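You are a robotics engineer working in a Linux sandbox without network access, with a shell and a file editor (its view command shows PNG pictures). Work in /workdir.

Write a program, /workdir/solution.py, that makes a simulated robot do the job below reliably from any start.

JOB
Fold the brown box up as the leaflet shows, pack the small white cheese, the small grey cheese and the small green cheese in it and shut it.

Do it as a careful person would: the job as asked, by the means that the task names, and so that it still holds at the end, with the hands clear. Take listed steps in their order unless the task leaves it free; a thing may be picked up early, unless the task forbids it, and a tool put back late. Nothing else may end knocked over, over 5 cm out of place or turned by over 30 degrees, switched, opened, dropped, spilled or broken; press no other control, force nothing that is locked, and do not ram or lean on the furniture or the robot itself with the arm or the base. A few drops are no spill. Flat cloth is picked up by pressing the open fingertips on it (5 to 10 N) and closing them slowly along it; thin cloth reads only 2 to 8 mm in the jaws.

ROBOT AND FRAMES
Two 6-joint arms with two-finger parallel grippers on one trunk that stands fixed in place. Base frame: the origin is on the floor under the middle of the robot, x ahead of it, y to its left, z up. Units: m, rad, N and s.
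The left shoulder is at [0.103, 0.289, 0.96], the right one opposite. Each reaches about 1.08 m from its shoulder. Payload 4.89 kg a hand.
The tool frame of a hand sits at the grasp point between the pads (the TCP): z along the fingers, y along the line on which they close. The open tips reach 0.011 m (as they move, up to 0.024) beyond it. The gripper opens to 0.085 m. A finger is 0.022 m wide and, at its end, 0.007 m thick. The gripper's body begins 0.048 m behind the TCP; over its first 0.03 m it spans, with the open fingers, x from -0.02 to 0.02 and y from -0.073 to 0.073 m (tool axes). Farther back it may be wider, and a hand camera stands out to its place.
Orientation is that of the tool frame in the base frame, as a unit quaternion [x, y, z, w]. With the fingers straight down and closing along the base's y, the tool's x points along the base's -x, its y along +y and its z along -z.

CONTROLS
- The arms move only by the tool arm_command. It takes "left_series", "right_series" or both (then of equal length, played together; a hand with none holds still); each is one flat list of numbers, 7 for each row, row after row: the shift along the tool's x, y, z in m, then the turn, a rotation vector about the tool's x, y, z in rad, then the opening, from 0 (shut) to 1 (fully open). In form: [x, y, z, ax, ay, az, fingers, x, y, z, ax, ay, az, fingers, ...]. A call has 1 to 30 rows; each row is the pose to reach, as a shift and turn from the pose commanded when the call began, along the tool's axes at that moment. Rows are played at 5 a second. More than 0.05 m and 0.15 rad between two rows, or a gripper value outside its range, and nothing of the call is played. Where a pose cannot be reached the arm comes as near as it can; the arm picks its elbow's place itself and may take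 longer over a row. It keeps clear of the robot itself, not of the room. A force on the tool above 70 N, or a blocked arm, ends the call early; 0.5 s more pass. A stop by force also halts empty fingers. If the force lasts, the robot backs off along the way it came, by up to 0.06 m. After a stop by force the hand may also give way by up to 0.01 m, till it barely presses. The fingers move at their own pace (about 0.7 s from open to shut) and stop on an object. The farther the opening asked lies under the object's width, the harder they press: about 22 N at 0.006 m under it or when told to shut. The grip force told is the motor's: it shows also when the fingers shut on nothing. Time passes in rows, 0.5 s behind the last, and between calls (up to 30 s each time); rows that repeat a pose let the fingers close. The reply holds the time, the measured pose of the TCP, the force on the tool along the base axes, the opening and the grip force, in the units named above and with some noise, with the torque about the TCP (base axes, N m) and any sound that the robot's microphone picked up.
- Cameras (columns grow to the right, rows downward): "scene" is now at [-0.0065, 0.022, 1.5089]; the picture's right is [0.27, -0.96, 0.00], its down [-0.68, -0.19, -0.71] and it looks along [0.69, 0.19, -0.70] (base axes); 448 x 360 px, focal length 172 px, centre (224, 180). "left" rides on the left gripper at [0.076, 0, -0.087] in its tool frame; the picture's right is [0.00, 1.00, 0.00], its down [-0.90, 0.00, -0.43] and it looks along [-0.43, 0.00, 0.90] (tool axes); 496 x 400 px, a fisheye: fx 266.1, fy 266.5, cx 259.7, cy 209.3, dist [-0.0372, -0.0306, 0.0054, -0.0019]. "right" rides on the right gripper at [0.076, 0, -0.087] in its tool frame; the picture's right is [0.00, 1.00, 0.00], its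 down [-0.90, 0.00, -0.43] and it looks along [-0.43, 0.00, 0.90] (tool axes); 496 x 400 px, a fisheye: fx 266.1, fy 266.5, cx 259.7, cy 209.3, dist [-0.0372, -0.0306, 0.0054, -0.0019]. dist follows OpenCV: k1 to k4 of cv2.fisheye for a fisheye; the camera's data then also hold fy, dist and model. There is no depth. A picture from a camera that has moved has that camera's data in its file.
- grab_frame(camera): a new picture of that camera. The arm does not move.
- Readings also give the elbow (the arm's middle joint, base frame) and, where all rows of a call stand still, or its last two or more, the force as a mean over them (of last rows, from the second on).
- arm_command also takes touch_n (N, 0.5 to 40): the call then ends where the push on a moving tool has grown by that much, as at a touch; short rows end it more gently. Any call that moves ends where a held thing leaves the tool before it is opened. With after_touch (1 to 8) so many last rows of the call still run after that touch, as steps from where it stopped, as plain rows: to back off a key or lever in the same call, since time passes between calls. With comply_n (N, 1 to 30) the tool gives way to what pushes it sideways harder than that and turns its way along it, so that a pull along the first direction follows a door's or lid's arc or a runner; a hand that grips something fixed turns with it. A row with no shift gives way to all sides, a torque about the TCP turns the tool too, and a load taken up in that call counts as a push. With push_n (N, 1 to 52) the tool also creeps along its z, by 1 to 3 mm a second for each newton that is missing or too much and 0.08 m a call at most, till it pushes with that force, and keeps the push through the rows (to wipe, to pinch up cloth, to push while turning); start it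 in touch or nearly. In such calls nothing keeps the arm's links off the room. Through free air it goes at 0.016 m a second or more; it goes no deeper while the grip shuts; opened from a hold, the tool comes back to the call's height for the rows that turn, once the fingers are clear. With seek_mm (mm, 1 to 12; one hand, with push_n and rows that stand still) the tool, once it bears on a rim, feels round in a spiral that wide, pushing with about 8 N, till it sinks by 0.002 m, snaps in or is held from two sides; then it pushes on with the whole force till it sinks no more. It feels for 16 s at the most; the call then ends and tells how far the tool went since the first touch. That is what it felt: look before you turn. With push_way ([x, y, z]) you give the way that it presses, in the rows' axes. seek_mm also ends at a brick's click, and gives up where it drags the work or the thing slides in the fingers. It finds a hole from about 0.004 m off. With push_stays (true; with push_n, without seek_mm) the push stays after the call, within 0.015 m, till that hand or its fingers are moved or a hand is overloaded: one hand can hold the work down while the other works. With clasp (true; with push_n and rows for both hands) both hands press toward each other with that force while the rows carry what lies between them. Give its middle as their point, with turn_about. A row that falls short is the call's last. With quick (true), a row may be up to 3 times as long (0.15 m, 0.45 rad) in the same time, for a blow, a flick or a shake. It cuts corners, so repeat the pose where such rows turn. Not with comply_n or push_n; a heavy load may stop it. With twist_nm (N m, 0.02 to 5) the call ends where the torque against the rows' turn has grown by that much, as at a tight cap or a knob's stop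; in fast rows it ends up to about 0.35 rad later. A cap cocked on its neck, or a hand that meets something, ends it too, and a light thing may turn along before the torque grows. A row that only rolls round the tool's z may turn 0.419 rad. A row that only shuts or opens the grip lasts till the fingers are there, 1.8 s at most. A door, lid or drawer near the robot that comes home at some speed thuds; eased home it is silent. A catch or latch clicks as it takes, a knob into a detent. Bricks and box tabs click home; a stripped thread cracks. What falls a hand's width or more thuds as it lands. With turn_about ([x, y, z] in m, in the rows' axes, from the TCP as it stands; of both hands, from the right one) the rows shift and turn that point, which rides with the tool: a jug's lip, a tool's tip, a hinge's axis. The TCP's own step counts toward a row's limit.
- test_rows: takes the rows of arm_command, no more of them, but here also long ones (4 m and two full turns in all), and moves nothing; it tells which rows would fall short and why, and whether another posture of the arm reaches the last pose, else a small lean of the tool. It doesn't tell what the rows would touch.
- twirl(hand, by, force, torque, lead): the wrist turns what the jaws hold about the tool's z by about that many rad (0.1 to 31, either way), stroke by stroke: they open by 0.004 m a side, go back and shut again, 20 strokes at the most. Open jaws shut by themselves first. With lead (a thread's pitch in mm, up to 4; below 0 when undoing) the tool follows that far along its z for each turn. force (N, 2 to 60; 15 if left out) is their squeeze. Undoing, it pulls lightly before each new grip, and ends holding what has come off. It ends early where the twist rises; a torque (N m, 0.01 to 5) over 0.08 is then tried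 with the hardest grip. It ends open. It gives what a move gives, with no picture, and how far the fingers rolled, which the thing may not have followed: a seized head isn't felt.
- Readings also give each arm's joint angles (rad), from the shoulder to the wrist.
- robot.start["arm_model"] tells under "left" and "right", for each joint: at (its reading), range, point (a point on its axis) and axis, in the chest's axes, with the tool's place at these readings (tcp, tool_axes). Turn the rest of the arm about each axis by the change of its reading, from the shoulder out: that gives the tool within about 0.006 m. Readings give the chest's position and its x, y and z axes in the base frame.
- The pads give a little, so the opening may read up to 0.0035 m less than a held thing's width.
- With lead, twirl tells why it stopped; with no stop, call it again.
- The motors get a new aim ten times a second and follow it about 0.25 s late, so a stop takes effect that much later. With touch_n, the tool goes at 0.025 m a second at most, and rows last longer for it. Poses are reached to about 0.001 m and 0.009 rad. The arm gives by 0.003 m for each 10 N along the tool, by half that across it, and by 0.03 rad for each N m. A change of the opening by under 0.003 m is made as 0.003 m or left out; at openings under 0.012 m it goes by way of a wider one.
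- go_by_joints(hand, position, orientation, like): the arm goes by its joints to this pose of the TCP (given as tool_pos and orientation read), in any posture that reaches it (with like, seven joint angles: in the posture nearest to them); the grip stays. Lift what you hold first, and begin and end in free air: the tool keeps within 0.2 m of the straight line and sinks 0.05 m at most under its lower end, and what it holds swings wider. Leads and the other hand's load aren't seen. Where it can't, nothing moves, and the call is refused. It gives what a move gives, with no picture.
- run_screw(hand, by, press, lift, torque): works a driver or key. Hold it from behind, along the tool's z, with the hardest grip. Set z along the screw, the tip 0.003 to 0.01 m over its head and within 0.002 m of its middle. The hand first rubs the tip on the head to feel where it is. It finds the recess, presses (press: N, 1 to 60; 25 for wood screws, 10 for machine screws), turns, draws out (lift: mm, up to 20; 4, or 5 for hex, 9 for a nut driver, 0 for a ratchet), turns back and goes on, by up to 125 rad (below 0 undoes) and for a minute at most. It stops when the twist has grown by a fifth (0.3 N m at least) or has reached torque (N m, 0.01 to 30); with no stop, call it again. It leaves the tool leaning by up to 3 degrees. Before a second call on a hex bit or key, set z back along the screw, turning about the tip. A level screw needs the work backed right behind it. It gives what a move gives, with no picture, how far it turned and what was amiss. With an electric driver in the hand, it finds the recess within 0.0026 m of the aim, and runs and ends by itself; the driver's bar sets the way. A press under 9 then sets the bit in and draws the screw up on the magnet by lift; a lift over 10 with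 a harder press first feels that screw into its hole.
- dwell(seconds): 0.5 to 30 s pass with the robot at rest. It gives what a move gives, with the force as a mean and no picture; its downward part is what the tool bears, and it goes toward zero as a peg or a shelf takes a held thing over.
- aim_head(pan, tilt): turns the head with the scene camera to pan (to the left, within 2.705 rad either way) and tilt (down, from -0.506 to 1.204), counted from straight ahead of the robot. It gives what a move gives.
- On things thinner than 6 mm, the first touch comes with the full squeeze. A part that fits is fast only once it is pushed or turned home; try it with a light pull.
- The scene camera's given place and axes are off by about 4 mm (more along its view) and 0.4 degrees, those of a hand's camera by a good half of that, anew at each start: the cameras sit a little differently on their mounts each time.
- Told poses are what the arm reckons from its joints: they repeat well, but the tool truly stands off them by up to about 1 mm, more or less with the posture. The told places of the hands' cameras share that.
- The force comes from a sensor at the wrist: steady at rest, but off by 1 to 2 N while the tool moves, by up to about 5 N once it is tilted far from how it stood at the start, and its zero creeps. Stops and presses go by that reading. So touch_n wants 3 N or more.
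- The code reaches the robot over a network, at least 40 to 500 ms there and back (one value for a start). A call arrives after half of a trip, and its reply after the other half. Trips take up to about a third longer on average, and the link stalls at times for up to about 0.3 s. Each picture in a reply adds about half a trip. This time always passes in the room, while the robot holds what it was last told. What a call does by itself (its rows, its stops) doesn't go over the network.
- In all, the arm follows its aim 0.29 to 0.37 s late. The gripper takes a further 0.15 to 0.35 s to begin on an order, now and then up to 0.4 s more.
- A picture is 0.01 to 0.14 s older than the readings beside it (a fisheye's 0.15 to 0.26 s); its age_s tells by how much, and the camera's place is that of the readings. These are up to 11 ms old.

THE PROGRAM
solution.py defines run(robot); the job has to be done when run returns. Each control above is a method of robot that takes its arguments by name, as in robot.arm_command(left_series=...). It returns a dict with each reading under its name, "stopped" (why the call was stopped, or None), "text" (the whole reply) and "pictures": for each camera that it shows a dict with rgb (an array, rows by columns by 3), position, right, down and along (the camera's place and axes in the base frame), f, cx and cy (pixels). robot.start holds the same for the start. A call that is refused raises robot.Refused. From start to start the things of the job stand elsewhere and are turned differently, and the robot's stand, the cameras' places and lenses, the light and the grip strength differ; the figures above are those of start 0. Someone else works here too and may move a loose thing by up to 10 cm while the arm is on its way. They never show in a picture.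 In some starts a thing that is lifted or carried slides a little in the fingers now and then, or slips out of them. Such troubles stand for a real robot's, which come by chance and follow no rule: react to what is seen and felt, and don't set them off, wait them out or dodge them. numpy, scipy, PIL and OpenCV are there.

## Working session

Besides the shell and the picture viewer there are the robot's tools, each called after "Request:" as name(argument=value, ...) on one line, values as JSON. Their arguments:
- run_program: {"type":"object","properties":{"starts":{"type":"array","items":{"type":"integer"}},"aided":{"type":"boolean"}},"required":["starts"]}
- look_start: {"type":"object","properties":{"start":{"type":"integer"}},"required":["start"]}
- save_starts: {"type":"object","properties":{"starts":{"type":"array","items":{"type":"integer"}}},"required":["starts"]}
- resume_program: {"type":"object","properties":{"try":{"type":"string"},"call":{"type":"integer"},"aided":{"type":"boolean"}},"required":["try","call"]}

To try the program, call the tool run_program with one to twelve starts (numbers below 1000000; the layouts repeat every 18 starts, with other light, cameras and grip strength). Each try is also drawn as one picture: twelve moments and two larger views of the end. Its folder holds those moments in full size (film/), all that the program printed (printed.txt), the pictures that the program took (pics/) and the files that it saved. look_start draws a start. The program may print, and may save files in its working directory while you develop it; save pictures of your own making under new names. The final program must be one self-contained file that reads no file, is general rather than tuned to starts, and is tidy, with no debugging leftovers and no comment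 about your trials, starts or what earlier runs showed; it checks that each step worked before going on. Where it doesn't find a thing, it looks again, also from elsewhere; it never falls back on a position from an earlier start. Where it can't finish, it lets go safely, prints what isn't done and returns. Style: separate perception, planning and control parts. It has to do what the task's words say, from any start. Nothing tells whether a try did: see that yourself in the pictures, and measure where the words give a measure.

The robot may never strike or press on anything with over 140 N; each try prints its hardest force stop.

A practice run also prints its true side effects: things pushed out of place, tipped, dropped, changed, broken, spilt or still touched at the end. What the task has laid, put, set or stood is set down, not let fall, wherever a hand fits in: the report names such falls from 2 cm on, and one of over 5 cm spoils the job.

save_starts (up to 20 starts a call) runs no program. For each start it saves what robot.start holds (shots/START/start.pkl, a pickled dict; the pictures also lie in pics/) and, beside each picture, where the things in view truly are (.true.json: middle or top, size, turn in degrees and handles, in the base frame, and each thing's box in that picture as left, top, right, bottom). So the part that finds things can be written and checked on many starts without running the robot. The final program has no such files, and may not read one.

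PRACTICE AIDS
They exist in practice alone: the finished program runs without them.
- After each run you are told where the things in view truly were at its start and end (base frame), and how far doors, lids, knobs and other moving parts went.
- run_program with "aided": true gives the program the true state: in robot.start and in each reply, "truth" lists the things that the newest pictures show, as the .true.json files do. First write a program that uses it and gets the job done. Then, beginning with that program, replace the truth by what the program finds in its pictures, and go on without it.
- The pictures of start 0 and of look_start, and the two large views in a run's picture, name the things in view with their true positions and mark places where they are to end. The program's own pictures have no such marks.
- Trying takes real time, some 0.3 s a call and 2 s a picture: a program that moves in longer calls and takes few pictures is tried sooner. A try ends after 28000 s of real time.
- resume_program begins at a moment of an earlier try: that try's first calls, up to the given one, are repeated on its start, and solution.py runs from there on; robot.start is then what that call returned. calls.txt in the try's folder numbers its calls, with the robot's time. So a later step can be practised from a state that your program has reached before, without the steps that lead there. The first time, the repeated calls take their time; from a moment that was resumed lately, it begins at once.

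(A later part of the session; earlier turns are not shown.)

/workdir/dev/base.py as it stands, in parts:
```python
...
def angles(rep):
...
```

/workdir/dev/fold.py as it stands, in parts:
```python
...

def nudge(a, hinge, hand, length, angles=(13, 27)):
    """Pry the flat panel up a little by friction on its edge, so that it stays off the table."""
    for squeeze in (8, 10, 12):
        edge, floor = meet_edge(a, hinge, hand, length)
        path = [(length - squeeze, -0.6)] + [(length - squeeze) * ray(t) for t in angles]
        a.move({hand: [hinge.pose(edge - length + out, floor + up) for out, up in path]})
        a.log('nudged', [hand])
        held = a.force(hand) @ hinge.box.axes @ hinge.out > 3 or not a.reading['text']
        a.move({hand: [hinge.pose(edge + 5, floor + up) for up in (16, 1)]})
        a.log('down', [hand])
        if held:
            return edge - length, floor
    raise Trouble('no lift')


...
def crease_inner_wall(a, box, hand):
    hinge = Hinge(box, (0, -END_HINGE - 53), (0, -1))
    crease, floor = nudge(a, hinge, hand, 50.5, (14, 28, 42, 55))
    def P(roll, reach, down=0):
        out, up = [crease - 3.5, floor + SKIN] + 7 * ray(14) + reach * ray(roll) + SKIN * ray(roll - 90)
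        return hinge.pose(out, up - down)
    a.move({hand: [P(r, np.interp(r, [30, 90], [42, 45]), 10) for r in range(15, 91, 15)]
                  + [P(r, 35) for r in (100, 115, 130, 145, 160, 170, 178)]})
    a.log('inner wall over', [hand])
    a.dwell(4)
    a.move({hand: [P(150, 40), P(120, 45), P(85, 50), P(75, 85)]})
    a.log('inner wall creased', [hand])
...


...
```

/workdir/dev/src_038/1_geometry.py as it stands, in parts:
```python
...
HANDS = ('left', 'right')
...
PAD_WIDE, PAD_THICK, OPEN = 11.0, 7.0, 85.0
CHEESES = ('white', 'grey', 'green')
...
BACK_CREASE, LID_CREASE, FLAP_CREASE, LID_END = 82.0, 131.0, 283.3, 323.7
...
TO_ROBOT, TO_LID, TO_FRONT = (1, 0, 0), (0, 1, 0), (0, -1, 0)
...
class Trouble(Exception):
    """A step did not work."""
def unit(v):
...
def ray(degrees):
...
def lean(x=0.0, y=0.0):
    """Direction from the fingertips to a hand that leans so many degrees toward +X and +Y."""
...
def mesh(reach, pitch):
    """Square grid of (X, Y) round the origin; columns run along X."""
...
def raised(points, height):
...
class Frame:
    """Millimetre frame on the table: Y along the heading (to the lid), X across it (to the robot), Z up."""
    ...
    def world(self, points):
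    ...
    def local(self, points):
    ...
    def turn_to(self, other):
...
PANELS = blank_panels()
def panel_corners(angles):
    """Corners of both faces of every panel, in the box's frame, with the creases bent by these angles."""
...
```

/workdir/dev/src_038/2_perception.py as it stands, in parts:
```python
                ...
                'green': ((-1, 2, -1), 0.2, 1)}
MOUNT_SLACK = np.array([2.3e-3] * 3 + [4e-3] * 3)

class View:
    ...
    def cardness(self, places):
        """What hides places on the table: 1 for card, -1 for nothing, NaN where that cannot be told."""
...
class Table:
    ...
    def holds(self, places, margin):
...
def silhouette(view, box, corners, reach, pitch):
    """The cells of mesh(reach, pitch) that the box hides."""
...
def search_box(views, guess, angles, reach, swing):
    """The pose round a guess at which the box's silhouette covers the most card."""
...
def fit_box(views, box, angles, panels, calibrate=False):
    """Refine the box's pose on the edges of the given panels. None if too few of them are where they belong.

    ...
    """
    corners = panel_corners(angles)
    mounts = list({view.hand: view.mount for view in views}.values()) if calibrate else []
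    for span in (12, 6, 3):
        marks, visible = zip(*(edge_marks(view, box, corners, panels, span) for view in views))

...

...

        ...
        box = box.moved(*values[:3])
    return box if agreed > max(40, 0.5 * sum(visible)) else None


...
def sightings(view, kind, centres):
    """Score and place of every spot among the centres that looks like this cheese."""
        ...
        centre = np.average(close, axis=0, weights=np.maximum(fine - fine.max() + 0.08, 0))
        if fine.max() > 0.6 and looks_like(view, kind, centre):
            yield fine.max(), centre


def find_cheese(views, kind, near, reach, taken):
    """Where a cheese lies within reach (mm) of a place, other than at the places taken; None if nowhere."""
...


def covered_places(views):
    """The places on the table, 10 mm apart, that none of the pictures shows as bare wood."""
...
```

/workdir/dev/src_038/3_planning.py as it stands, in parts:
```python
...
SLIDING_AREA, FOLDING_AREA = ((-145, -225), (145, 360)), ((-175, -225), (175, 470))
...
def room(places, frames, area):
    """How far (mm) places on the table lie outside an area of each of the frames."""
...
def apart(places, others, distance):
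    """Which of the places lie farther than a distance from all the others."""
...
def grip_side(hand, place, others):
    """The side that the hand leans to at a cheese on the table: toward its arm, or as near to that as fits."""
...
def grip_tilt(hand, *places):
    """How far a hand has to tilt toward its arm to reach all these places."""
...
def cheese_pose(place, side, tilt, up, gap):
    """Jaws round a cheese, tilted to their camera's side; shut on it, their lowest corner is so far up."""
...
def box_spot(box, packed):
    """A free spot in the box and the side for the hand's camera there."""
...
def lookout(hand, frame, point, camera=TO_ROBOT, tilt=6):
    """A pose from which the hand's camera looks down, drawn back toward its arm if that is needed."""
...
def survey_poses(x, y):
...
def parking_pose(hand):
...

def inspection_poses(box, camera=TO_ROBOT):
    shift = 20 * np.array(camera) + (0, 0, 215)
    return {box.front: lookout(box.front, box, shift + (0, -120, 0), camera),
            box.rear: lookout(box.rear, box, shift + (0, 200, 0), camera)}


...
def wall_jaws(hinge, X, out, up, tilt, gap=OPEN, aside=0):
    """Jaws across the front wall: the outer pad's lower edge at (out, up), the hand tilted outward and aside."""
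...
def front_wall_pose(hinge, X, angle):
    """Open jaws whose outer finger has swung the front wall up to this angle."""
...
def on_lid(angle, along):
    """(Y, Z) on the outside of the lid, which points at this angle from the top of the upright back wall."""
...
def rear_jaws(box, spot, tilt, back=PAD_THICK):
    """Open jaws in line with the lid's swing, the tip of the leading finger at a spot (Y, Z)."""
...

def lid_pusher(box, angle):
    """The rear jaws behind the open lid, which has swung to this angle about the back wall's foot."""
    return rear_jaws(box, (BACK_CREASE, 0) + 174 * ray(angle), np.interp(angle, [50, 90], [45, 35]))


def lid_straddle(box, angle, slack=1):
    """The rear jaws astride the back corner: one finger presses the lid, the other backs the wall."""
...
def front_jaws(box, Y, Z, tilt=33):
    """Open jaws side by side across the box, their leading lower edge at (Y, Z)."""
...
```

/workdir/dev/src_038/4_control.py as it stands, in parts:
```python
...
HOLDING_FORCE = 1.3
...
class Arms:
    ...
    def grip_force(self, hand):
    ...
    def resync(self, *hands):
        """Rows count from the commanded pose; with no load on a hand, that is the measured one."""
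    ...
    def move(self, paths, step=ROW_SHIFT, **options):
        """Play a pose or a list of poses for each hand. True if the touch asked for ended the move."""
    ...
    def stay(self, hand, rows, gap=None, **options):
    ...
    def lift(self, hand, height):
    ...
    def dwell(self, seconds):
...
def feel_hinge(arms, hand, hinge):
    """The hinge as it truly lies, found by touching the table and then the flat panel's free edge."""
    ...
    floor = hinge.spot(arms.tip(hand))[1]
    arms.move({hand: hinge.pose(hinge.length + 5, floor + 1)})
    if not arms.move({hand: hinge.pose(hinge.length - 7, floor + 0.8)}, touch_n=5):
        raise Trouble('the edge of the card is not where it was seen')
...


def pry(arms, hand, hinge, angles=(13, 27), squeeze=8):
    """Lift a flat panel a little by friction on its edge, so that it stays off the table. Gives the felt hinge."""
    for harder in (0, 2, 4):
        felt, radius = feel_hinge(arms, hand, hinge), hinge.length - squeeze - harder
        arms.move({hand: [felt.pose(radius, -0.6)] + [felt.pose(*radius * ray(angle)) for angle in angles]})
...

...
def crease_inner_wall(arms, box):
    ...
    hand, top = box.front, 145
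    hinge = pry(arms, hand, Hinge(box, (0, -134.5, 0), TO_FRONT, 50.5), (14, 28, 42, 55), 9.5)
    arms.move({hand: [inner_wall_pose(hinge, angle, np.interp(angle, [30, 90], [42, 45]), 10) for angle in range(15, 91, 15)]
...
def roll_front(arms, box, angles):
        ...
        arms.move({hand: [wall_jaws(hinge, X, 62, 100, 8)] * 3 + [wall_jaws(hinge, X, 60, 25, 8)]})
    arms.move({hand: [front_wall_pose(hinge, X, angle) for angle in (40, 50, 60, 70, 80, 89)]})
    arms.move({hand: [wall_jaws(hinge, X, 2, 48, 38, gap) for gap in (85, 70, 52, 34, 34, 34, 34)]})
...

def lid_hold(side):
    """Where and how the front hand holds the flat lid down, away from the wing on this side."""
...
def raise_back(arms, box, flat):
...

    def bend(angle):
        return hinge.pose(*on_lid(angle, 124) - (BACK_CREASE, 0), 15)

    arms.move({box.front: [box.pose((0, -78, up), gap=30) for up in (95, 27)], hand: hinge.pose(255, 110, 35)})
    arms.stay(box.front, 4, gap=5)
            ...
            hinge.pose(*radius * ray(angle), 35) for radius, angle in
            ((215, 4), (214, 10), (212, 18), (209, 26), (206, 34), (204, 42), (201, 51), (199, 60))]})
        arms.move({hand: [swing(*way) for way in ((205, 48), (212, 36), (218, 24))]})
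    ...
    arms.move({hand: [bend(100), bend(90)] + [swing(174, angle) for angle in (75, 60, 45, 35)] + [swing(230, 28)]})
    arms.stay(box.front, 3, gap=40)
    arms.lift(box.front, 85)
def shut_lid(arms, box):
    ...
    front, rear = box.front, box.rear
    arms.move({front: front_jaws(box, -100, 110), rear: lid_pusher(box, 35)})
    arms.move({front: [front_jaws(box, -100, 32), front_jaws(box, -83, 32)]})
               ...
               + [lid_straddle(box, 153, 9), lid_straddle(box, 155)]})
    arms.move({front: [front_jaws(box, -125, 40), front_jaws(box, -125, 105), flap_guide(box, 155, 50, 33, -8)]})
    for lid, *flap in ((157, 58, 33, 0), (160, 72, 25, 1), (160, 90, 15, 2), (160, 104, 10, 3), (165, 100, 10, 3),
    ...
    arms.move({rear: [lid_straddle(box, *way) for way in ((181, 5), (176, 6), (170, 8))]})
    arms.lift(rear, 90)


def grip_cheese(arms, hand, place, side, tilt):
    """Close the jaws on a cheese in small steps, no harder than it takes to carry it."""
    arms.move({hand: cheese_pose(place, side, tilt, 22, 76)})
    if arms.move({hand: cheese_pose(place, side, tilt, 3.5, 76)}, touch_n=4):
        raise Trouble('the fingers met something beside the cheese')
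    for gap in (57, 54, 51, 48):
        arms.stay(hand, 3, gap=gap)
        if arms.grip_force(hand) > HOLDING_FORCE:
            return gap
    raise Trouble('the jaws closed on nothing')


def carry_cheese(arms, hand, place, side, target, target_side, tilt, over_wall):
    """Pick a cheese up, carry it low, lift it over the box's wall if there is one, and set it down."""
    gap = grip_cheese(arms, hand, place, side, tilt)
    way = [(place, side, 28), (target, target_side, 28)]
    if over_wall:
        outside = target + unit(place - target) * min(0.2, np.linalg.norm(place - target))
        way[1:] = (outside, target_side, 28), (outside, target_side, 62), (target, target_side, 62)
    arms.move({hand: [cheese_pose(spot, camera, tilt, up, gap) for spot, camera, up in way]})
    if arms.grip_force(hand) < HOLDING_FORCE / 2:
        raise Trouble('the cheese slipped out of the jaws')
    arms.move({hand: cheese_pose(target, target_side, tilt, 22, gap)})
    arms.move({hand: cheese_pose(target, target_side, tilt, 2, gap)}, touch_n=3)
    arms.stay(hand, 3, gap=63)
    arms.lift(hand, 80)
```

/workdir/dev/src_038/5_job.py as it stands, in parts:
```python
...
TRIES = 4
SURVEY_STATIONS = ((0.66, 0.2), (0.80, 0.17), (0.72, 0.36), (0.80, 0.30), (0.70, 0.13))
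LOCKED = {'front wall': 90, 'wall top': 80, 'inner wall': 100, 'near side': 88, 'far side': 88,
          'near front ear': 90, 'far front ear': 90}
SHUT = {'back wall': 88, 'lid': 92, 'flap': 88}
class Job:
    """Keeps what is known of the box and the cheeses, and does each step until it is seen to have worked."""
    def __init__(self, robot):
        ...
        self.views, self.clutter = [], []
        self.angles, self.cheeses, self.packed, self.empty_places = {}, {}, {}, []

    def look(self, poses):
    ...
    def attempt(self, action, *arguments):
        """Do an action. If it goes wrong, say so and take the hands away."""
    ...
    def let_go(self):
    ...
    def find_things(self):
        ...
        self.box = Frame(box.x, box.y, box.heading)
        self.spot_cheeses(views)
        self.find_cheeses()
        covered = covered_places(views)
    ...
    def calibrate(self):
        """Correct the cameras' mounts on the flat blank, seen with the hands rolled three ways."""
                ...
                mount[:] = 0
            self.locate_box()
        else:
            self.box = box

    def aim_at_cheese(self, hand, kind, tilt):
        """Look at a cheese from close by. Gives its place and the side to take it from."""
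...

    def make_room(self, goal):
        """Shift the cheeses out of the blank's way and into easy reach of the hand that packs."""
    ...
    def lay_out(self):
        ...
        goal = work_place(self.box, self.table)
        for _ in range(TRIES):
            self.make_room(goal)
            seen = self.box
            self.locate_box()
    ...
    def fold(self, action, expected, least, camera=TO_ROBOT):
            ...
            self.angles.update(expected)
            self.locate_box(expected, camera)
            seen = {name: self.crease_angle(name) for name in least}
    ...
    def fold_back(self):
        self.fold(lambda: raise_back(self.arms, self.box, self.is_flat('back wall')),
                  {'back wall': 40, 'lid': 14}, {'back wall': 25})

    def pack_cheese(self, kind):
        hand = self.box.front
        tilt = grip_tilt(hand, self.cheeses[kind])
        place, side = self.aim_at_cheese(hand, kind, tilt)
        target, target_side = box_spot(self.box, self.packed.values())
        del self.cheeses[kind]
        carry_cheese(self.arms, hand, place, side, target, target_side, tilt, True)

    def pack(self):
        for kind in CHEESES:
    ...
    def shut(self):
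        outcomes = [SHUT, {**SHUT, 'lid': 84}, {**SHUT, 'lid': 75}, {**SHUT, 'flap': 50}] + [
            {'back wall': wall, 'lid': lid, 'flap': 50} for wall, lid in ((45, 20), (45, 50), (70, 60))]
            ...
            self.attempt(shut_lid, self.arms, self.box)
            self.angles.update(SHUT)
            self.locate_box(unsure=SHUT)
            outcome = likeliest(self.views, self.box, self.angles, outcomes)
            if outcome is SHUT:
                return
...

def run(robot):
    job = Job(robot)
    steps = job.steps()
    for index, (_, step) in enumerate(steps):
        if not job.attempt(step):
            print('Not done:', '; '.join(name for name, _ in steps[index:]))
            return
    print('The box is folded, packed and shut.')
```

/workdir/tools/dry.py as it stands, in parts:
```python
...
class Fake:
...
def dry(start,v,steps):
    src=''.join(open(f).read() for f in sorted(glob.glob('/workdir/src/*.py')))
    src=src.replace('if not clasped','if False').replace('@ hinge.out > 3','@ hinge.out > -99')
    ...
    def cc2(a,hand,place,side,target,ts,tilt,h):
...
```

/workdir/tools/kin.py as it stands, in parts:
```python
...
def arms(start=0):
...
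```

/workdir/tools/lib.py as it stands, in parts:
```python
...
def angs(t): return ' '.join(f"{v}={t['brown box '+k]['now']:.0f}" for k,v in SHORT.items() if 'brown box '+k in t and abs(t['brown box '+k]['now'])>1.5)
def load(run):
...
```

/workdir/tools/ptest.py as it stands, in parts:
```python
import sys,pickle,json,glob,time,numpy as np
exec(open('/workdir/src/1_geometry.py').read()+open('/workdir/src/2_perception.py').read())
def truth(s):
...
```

```bash
cd /workdir && python3 - <<'E'
import re
def sub(f,a,b,n=1):
    s=open(f).read(); assert s.count(a)==n,(f,a,s.count(a)); open(f,'w').write(s.replace(a,b))
P,L,C,J=['/workdir/src/'+x for x in ('2_perception.py','3_planning.py','4_control.py','5_job.py')]
# perception
sub(P,"""MOUNT_SLACK =""","""CLEAR_SCORES = {'white': 0.85, 'grey': 0.65, 'green': 0.65}
MOUNT_SLACK =""")
sub(P,"""    mounts = list({view.hand: view.mount for view in views}.values()) if calibrate else []
""","""    mounts = list({view.hand: view.mount for view in views}.values()) if calibrate else []
    before = np.array(mounts)
""")
sub(P,"""    return box if agreed > max(40, 0.5 * sum(visible)) else None
""","""    if agreed > max(40, 0.5 * sum(visible)):
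        return box
    for mount, told in zip(mounts, before):
        mount[:] = told
    return None
""")
sub(P,"fine.max() > 0.6 and","fine.max() > 0.55 and")
s=open(P).read(); a=s.index('def find_cheese('); b=s.index('def covered_places')
s=s[:a]+'''def find_cheese(views, kind, near, reach, taken, missed=(), least=-np.inf):
    """Where a cheese lies within reach (mm) of a place, other than at the places taken; None if nowhere.

    Sightings count less at places where a cheese was missed before, and not at all below the score least.
    """
    def count(place, others):
        return sum(np.linalg.norm(place - other) < 0.03 for other in others)

    table, centres = views[0].table, (near + mesh(reach, 4) * 1e-3).reshape(-1, 2)
    centres = centres[table.holds(centres, 0) & (centres[:, 0] < table.front + 0.55)]
    found = [(score - 0.4 * count(place, missed), np.linalg.norm(place - view.place[:2]), place)
             for view in views for score, place in sightings(view, kind, centres) if not count(place, taken)]
    found = [(score - 0.5 * distance, place) for score, distance, place in found if score > least]
    return max(found, key=lambda sighting: sighting[0])[1] if found else None


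'''+s[b:]
open(P,'w').write(s)
# planning
sub(L,'''def lid_pusher(box, angle):
    """The rear jaws behind the open lid, which has swung to this angle about the back wall's foot."""
    return rear_jaws(box, (BACK_CREASE, 0) + 174 * ray(angle), np.interp(angle, [50, 90], [45, 35]))''',
'''def lid_pusher(box, radius, angle):
    """The rear jaws behind the open lid, at this radius and angle from the back wall's foot."""
    return rear_jaws(box, (BACK_CREASE, 0) + radius * ray(angle), np.interp(angle, [50, 90], [45, 35]))''')
# control
sub(C,"""    arms.move({hand: hinge.pose(hinge.length + 5, floor + 1)})
    if not arms.move({hand: hinge.pose(hinge.length - 7, floor + 0.8)}, touch_n=5):""",
"""    arms.move({hand: hinge.pose(hinge.length + 5, floor - 0.3)})
    if not arms.move({hand: hinge.pose(hinge.length - 7, floor - 0.3)}, touch_n=7):""")
sub(C,"angles=(13, 27), squeeze=8):","angles=(13, 27)):")
sub(C,"""    for harder in (0, 2, 4):
        felt, radius = feel_hinge(arms, hand, hinge), hinge.length - squeeze - harder""",
"""    for squeeze in (9, 10.5, 12):
        felt, radius = feel_hinge(arms, hand, hinge), hinge.length - squeeze""")
sub(C,"(14, 28, 42, 55), 9.5)","(14, 28, 42, 55))")
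s=open(C).read(); a=s.index("    arms.move({hand: [front_wall_pose(hinge, X, angle) for angle in (40"); b=s.index('def lid_hold(')
s=s[:a]+'''    arms.move({hand: [front_wall_pose(hinge, X, angle) for angle in (40, 50, 60, 70, 80, 90)]})
    arms.move({hand: [wall_jaws(hinge, X, 1, 48, 38, gap) for gap in (85, 70, 52, 36, 27, 27, 27, 27)]})
    arms.move({hand: [wall_jaws(hinge, X, 2, up, tilt, 27, aside)
                      for up, tilt, aside in ((46, 15, 0), (44, 0, 8), (34, 0, 15), (28, 0, 15))]})
    for gap, up in ((21, 25), (15, 23), (8, 22)):
        arms.move({hand: [wall_jaws(hinge, X, 2, up, 0, gap, 15)] * 4})
    if arms.gap(hand) > 32:
        raise Trouble('the inner wall does not roll over')
    arms.lift(holder, 85)
    press_wall_top(arms, hinge, holder, hand)
    arms.lift(hand, 85)


def press_wall_top(arms, hinge, hand, clamp):
    """Press the rolled wall down until its tabs click, and once more when the clamping hand has opened."""
    def over(up, out=-3.5, tilt=0):
        return hinge.box.pose(hinge.root + hinge.out * out + (-42, 0, up), lean(-12, tilt), TO_LID)

    clicks = arms.clicks
    arms.move({hand: [over(95, -80, 10), over(75), over(62)]})
    arms.resync(hand)
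    arms.move({hand: over(45)}, touch_n=5)
    for force in (25, 40, 50, 52, 52):
        if arms.clicks < clicks + 2:
            arms.stay(hand, 6, push_n=force)
    arms.stay(clamp, 3, gap=30)
    arms.stay(hand, 8, push_n=50)
    arms.lift(hand, 60)
    arms.move({hand: over(110, -140, 10)})


'''+s[b:]
a=s.index('    def bend(angle):'); b=s.index('    arms.move({box.front: [box.pose((0, -78, up)')
s=s[:a]+s[b:]
a=s.index("            ((215, 4), (214, 10)"); b=s.index("    arms.stay(box.front, 3, gap=40)")
s=s[:a]+'''            ((215, 4), (215, 10), (214, 18), (213, 26), (212, 34), (210, 42), (208, 51), (206, 60))]})
        arms.move({hand: [swing(*way) for way in ((210, 48), (214, 36), (218, 24))]})
    arms.move({hand: [swing(230, 14)] + [swing(172, angle) for angle in (14, 26, 38, 50, 62)] + [swing(126, 59)]
               + [swing(88, angle) for angle in (54, 66, 78, 90, 102)]})
    arms.dwell(3)
    arms.move({hand: [swing(*way) for way in ((88, 80), (88, 60), (130, 45), (230, 30))]})
'''+s[b:]
a=s.index("    arms.move({front: front_jaws(box, -100, 110), rear"); b=s.index("    arms.move({front: [front_jaws(box, -125, 40)")
s=s[:a]+'''    arms.move({front: front_jaws(box, -100, 110), rear: [rear_jaws(box, (320, up), 45) for up in (190, 100)]})
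    arms.move({front: [front_jaws(box, -100, 32), front_jaws(box, -83, 32)], rear: lid_pusher(box, 174, 30)})
    arms.move({rear: [lid_pusher(box, *way) for way in ((165, 50), (150, 62), (126, 68), (124, 80), (123, 92))]})
    arms.move({rear: [rear_jaws(box, on_lid(angle, 76), 35) for angle in (110, 125, 140)]
               + [lid_straddle(box, 153, 9), lid_straddle(box, 155)]})
'''+s[b:]
s=s.replace("    arms.lift(rear, 90)\n","    arms.lift(rear, 160)\n")
open(C,'w').write(s)
# job
s=open(J).read()
s=s.replace("""LOCKED = {""","""ALL_ROUND = (TO_LID, TO_FRONT, TO_ROBOT)
LOCKED = {""",1)
a=s.index("        self.spot_cheeses(views)\n"); b=s.index("    def aim_at_cheese(")
s=s[:a]+'''        self.locate_box(cameras=ALL_ROUND)
        self.spot_cheeses(views, CLEAR_SCORES)
        self.find_cheeses()
        covered = covered_places(views)
        self.clutter = covered[(room(covered, [self.box], SLIDING_AREA) > 10)
                               & apart(covered, self.cheeses.values(), 0.06)]

    def missing_cheeses(self):
        return [kind for kind in CHEESES if kind not in self.cheeses and kind not in self.packed]

    def spot_cheeses(self, views, least):
        for kind in self.missing_cheeses():
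            place = find_cheese(views, kind, np.array([self.table.front + 0.25, 0]), 600,
                                [*self.cheeses.values(), *self.packed.values()], self.missed, least.get(kind, -np.inf))
            if place is not None:
                self.cheeses[kind] = place

    def find_cheeses(self):
        """Look from one place after another for each cheese; a doubtful sighting counts only if there is no other."""
        views = []
        for station in SURVEY_STATIONS:
            if self.missing_cheeses():
                views += self.look(survey_poses(*station))
                self.spot_cheeses(self.views, CLEAR_SCORES)
        self.spot_cheeses(views, {})
        if self.missing_cheeses():
            raise Trouble(f'no {" or ".join(self.missing_cheeses())} cheese is to be seen')

    def locate_box(self, unsure=(), cameras=(TO_ROBOT,)):
        """Fit the box's pose anew, leaving out the panels whose angles are unsure.

        Seen with the cameras on several sides of the hands, the box also corrects the cameras' mounts.
        """
        square = [*LOCKED] * (self.angles.get('front wall') == 90) + [*SHUT] * (self.angles.get('lid', 0) > 90)
        panels = [name for name in PANELS if name not in unsure and (name in square or not self.angles.get(name))]
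        lid_in_way = self.angles.get('back wall', 0) > 20 and self.angles.get('lid', 0) < 70
        hands = (self.box.front,) if lid_in_way else (self.box.front, self.box.rear)
        for swing in (30, 60, 180, 180):
            views = [view for camera in cameras
                     for view in self.look({hand: inspection_pose(self.box, hand, camera) for hand in hands})]
            box = fit_box(views, self.box, self.angles, panels, calibrate=len(cameras) > 1)
            if box is not None:
                self.box = box
                return
            self.box = search_box(views, self.box, self.angles, 160, swing)
        raise Trouble('the box is not to be seen')

'''+s[b:]
s=s.replace("self.empty_places = {}, {}, {}, []","self.missed = {}, {}, {}, []")
a=s.index("    def aim_at_cheese("); b=s.index("    def make_room(")
s=s[:a]+'''    def pick_cheese(self, hand, kind, tilt):
        """Look at a cheese from close by and grip it. Gives its place and the side that it is held from."""
        expected = self.cheeses.pop(kind)
        others = [*self.cheeses.values(), *self.packed.values()]
        views = self.look({hand: cheese_pose(expected, grip_side(hand, expected, others), tilt, 88, OPEN)})
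        place = find_cheese(views, kind, expected, 130, others, self.missed)
        if place is None:
            self.missed.append(expected)
            raise Trouble(f'the {kind} cheese is not where it was seen')
        if np.linalg.norm(place - expected) > 0.03:
            self.cheeses[kind] = place
            raise Trouble(f'the {kind} cheese has moved')
        side = grip_side(hand, place, others)
        if not grip_cheese(self.arms, hand, place, side, tilt):
            self.missed.append(place)
            raise Trouble(f'the jaws missed the {kind} cheese')
        return place, side

    def shift_cheese(self, kind, hand, target):
        idle = HANDS[hand == HANDS[0]]
        tilt = grip_tilt(hand, self.cheeses[kind], target)
        self.arms.move({idle: parking_pose(idle)})
        source = self.pick_cheese(hand, kind, tilt)
        carry_cheese(self.arms, hand, source, (target, grip_side(hand, target, self.cheeses.values())), tilt, False)
        self.cheeses[kind] = target

'''+s[b:]
s=s.replace("""            self.locate_box()
            if np.linalg.norm(self.box.origin - goal.origin) < 0.01 and abs(self.box.turn_to(goal)) < 0.05:
                return self.calibrate()""","""            self.locate_box(cameras=ALL_ROUND)
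            if np.linalg.norm(self.box.origin - goal.origin) < 0.01 and abs(self.box.turn_to(goal)) < 0.05:
                return""")
s=s.replace("self.locate_box(expected, camera)","self.locate_box(expected, (camera,))")
s=s.replace("{'back wall': 40, 'lid': 14}, {'back wall': 25})","{'back wall': 47, 'lid': 8}, {'back wall': 30})")
a=s.index("    def pack_cheese("); b=s.index("    def pack(")
s=s[:a]+'''    def pack_cheese(self, kind):
        hand = self.box.front
        tilt = grip_tilt(hand, self.cheeses[kind])
        target = box_spot(self.box, self.packed.values())
        carry_cheese(self.arms, hand, self.pick_cheese(hand, kind, tilt), target, tilt, True)

'''+s[b:]
s=s.replace("""{**SHUT, 'lid': 75}, {**SHUT, 'flap': 50}] + [""","""{**SHUT, 'lid': 75}] + [""")
s=s.replace("            self.locate_box(unsure=SHUT)\n","            self.locate_box()\n")
a=s.index("def run(robot):")
s=s[:a]+'''def run(robot):
    job = Job(robot)
    steps = job.steps()
    for index, (_, step) in enumerate(steps):
        try:
            step()
        except Exception as trouble:
            job.let_go()
            print(f'Stopped: {trouble}. Not done:', '; '.join(name for name, _ in steps[index:]))
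            return
    print('The box is folded, packed and shut.')
'''
open(J,'w').write(s)
sub(L,'''def inspection_poses(box, camera=TO_ROBOT):
    shift = 20 * np.array(camera) + (0, 0, 215)
    return {box.front: lookout(box.front, box, shift + (0, -120, 0), camera),
            box.rear: lookout(box.rear, box, shift + (0, 200, 0), camera)}''','''def inspection_pose(box, hand, camera):
    return lookout(hand, box, 20 * np.array(camera) + (0, -120 if hand == box.front else 200, 215), camera)''')
s=open(C).read(); a=s.index('def grip_cheese(')
s=s[:a]+'''def grip_cheese(arms, hand, place, side, tilt):
    """Close the jaws on a cheese in small steps, no harder than it takes to carry it. True if they hold it."""
    arms.move({hand: cheese_pose(place, side, tilt, 22, 76)})
    if arms.move({hand: cheese_pose(place, side, tilt, 3.5, 76)}, touch_n=4):
        return False
    for gap in (57, 54, 51, 48):
        arms.stay(hand, 3, gap=gap)
        if arms.grip_force(hand) > HOLDING_FORCE:
            return True
    return False


def carry_cheese(arms, hand, source, target, tilt, over_wall):
    """Carry the held cheese low, lift it over the box's wall if there is one, and set it down.

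    source and target are each a place and the side that the hand leans to there.
    """
    def pose(place, side, up):
        return cheese_pose(place, side, tilt, up, arms.aim[hand][2])

    way = [pose(*source, 28), pose(*target, 28)]
    if over_wall:
        offset = source[0] - target[0]
        outside = target[0] + unit(offset) * min(0.2, np.linalg.norm(offset)), target[1]
        way[1:] = pose(*outside, 28), pose(*outside, 62), pose(*target, 62)
    arms.move({hand: way})
    if arms.grip_force(hand) < HOLDING_FORCE / 2:
        raise Trouble('the cheese slipped out of the jaws')
    arms.move({hand: pose(*target, 22)})
    arms.move({hand: pose(*target, 2)}, touch_n=3)
    arms.stay(hand, 3, gap=63)
    arms.lift(hand, 80)

'''
open(C,'w').write(s)
E
sed -n 80,140p tools/dry.py
```

```text
    f=Fake(start,verbose=v); th={t['name']:t for t in f.truth}; b=th['brown box']
    W={'box':g['Frame'](*b['centre'][:2],np.radians(b['yaw']+90)),**{k:np.array(th[f'small {k} cheese']['centre'][:2]) for k in g['CHEESES']}}
    class V:
        def __init__(s,*a): pass
    def tinit(s,views): s.front,s.left,s.right=EDGES[start]
    g['Table'].__init__=tinit
    sb,cc=g['slide_blank'],g['carry_cheese']
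    def sb2(a,box,goal): sb(a,box,goal); W['box']=goal
    def cc2(a,hand,place,side,target,ts,tilt,h):
        cc(a,hand,place,side,target,ts,tilt,h); k=min(g['CHEESES'],key=lambda k:np.linalg.norm(W[k]-place)); W[k]=target
        if not h: print(f'   {hand} {k} {place.round(2)}->{target.round(2)} tilt {tilt:.0f}',file=sys.stderr)
    def lk(views,box,angles,states): return states[0]
    g.update(View=V,search_box=lambda *a:W['box'],fit_box=lambda *a,**k:W['box'],likeliest=lk,find_cheese=lambda v,k,*a:W[k],covered_places=lambda *a:np.zeros((0,2)),slide_blank=sb2,carry_cheese=cc2)
    job=g['Job'](f)
    for name,step in job.steps()[:steps]:
        if not job.attempt(step): break
    print('start',start,'calls',f.n,'time',round(f.t),'worst',np.round(np.array(f.worst)*1e3,1),{k:round(t) for k,t in f.per.items()} if v>1 or steps>5 else '',file=sys.stderr)
if __name__=='__main__':
    for s in (range(18) if sys.argv[1]=='all' else map(int,sys.argv[1].split(','))):
        dry(s,int(sys.argv[2]) if len(sys.argv)>2 else 1,int(sys.argv[3]) if len(sys.argv)>3 else 99)
```

```bash
cd /workdir && python3 - <<'E'
s=open('tools/dry.py').read()
s=s.replace("""    def cc2(a,hand,place,side,target,ts,tilt,h):
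        cc(a,hand,place,side,target,ts,tilt,h); k""","""    def cc2(a,hand,so,ta,tilt,h):
        place,target=so[0],ta[0]; cc(a,hand,so,ta,tilt,h); k""")
s=s.replace("""        if not job.attempt(step): break""","""        step()""")
open('tools/dry.py','w').write(s)
s=open('src/5_job.py').read()
s=s.replace("""            for _ in range(TRIES):
                self.find_cheeses()
                self.attempt(self.pack_cheese""","""            for _ in range(2 * TRIES):
                self.find_cheeses()
                self.attempt(self.pack_cheese""")
open('src/5_job.py','w').write(s)
E
time python3 tools/dry.py all 1 2 2>&1 | cut -c1-150 | grep -v '^   ' | head -70
```

```text
start 0 calls 55 time 90 worst [1.000e-01 1.703e+02 5.430e+01] 
start 1 calls 33 time 58 worst [1.000e-01 1.703e+02 5.430e+01] 
start 2 calls 55 time 90 worst [1.000e-01 1.703e+02 5.430e+01] 
start 3 calls 55 time 92 worst [1.000e-01 1.703e+02 5.430e+01] 
start 4 calls 44 time 76 worst [1.000e-01 1.703e+02 5.430e+01] 
start 5 calls 66 time 102 worst [1.000e-01 1.703e+02 4.600e+01] 
start 6 calls 44 time 75 worst [1.000e-01 1.703e+02 3.370e+01] 
start 7 calls 44 time 74 worst [1.000e-01 1.703e+02 5.430e+01] 
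start 8 calls 77 time 138 worst [1.000e-01 1.703e+02 3.850e+01] 
start 9 calls 44 time 74 worst [1.000e-01 1.703e+02 5.430e+01] 
start 10 calls 44 time 78 worst [1.000e-01 1.703e+02 5.430e+01] 
start 11 calls 66 time 108 worst [1.00e-01 1.12e+02 3.18e+01] 
start 12 calls 55 time 93 worst [1.000e-01 1.438e+02 5.430e+01] 
start 13 calls 66 time 104 worst [1.000e-01 1.703e+02 5.430e+01] 
start 14 calls 33 time 58 worst [1.000e-01 1.703e+02 5.430e+01] 
start 15 calls 55 time 89 worst [1.000e-01 1.703e+02 5.430e+01] 
start 16 calls 55 time 89 worst [1.000e-01 1.703e+02 5.430e+01] 
start 17 calls 55 time 93 worst [1.000e-01 1.419e+02 5.430e+01] 
real	0m10.712s
user	0m10.718s
sys	0m0.125s
```

```bash
cd /workdir && cat > tools/shutchk.py <<'E'
exec(open('/workdir/tools/lib.py').read())
runs=sys.argv[1:]
outcomes = [SHUT, {**SHUT, 'lid': 84}, {**SHUT, 'lid': 75}] + [{'back wall': wall, 'lid': lid, 'flap': 50} for wall, lid in ((45, 20), (45, 50), (70, 60))]
for run in runs:
    try: G=load(run)
    except Exception as e: print(run,'-'); continue
    for g in G:
        a=g[0]['angles']
        if a.get('lid',0)<90: continue
        box=Frame(*g[0]['box']); views=[s['view'] for s in g]
        square=[*LOCKED,*SHUT]
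        panels=[n for n in PANELS if n in square or not a.get(n)]
        b=fit_box(views,box,a,panels)
        t=g[-1]['truth']
        if b is None: print(run,g[0]['n'],'nofit',angs(t)); continue
        maps=[np.nan_to_num(v.cardness(b.world(raised(mesh(372,2),0)))) for v in views]
        sc=np.array([sum((c*silhouette(v,b,panel_corners({**a,**o}),372,2)).sum() for v,c in zip(views,maps)) for o in outcomes])
        print(run,g[0]['n'],np.round(sc-sc[0]),b.local([*t['brown box']['centre'][:2],0])[:2].round(1) if 'brown box' in t else '',' '.join(angs(t).split()[-6:]))
E
python3 tools/shutchk.py $(ls runs | grep -E '^03[78]')
```

```text
037_start0 309 [     0.   -903.  -3841. -20353. -24031. -16798.] [1.8 0.3] wt=86 iw=93 bw=87 lid=92 flap=87 Rw=89
037_start13 325 [     0.   -782.  -3544. -12313. -19907. -17470.] [-1.2 -0.7] wt=85 iw=94 bw=87 lid=93 flap=87 Rw=88
037_start8 333 [     0.   -844.  -3448. -22607. -25717. -15530.] [-0.3  0.9] wt=82 iw=97 bw=87 lid=93 flap=87 Lw=90
038_start1 251 [     0.   -981.  -3902. -21410. -25749. -17057.] [1.7 1.5] wt=86 iw=94 bw=87 lid=93 flap=87 Rw=90
038_start10 276 [     0.   -835.  -3567. -17444. -23440. -16650.] [2. 1.] wt=86 iw=94 bw=87 lid=93 flap=87 Rw=88
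038_start12 271 [     0.   -948.  -3948. -17164. -24411. -18685.] [ 0.9 -0.1] wt=77 iw=102 bw=87 lid=92 flap=88 Rw=88
038_start15 312 [     0.  -1022.  -4074. -18538. -24301. -18512.] [1.6 0.7] wt=87 iw=93 bw=87 lid=93 flap=86 Rw=88
038_start15 332 [     0.   -939.  -3933. -17927. -24776. -18304.] [-1.3  0.3] wt=87 iw=93 bw=87 lid=93 flap=86 Rw=88
038_start15 352 [     0.   -962.  -3953. -17917. -24124. -18224.] [-2.2 -0. ] wt=86 iw=93 bw=88 lid=93 flap=86 Rw=88
038_start15 372 [     0.   -969.  -3980. -18143. -24057. -18446.] [-1.4 -0. ] wt=86 iw=93 bw=88 lid=94 flap=86 Rw=88
038_start2 271 [     0.   -892.  -3903. -19162. -24427. -18046.] [ 1.8 -0.4] wt=85 iw=94 bw=87 lid=93 flap=87 Rw=90
038_start3 305 [     0.   -848.  -3774. -18897. -22896. -17505.] [ 1.1 -0.6] wt=85 iw=94 bw=87 lid=92 flap=88 Rw=88
038_start4 261 [     0.   -795.  -3769.  19821.   1585. -16438.] [ 1.1 -0.1] iw=101 bw=35 lid=30 flap=48 Rw=88 Lw=87
038_start4 282 [     0.   -817.  -3703.  11839.   9439. -14696.] [ 0.5 -0.3] iw=101 bw=20 lid=79 flap=-63 Rw=88 Lw=87
038_start4 291 nofit Rs=89 Ls=89 Rfe=90 Lfe=90 fw=90 wt=77 iw=102 lid=80 flap=8 Rw=88 Lw=87
038_start4 311 nofit Rs=88 Rfe=90 Lfe=90 fw=90 wt=77 iw=102 bw=19 lid=80 flap=50 Rw=88 Lw=87
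038_start5 367 [     0.   -906.  -3929. -20311. -26205. -18088.] [0.9 0.4] wt=86 iw=93 bw=87 lid=92 flap=87 Rw=89
038_start6 272 [     0.   -799.  -3761. -17979. -21591. -18388.] [ 0.6 -0.8] wt=86 iw=93 bw=87 lid=93 flap=87 Rw=88
038_start7 262 [     0.   -946.  -3907. -20195. -23291. -17256.] [0.4 0.2] wt=86 iw=94 bw=88 lid=93 flap=86 Rw=90
```

```bash
cd /workdir && python3 - <<'E'
s=open('src/5_job.py').read()
s=s.replace("""        square = [*LOCKED] * (self.angles.get('front wall') == 90) + [*SHUT] * (self.angles.get('lid', 0) > 90)
""","""        square = LOCKED if self.angles.get('front wall') == 90 else ()
""")
s=s.replace("""            self.angles.update(SHUT)
            self.locate_box()
""","""            self.angles.update(SHUT)
            self.locate_box(unsure=SHUT)
            self.box = fit_box(self.views, self.box, self.angles, ['base', *LOCKED, *SHUT]) or self.box
""")
open('src/5_job.py','w').write(s)
E
python3 tools/dry.py 0,8,13 1 2>&1 | cut -c1-170 | grep -v '^   ' | head -40; python3 tools/build.py dev
```

```text
start 0 calls 268 time 478 worst [ 0.1 23.7 39.3] {'find_things': 5, 'locate_box': 80, 'shift_cheese': 4, 'pick_cheese': 13, 'grip_cheese': 18, 'carry_cheese': 37, 'slide
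#154 press_wall_top:927 ik 0.1l clear 40 w2/w3 table 88 Rpalm limit 0.13 l2
start 8 calls 290 time 530 worst [ 0.1 27.4 38.5] {'find_things': 4, 'locate_box': 81, 'shift_cheese': 10, 'pick_cheese': 27, 'grip_cheese': 25, 'carry_cheese': 58, 'slid
start 13 calls 279 time 490 worst [ 0.1 24.  39.3] {'find_things': 4, 'locate_box': 81, 'shift_cheese': 4, 'pick_cheese': 15, 'grip_cheese': 22, 'carry_cheese': 43, 'slid
1370 lines
```

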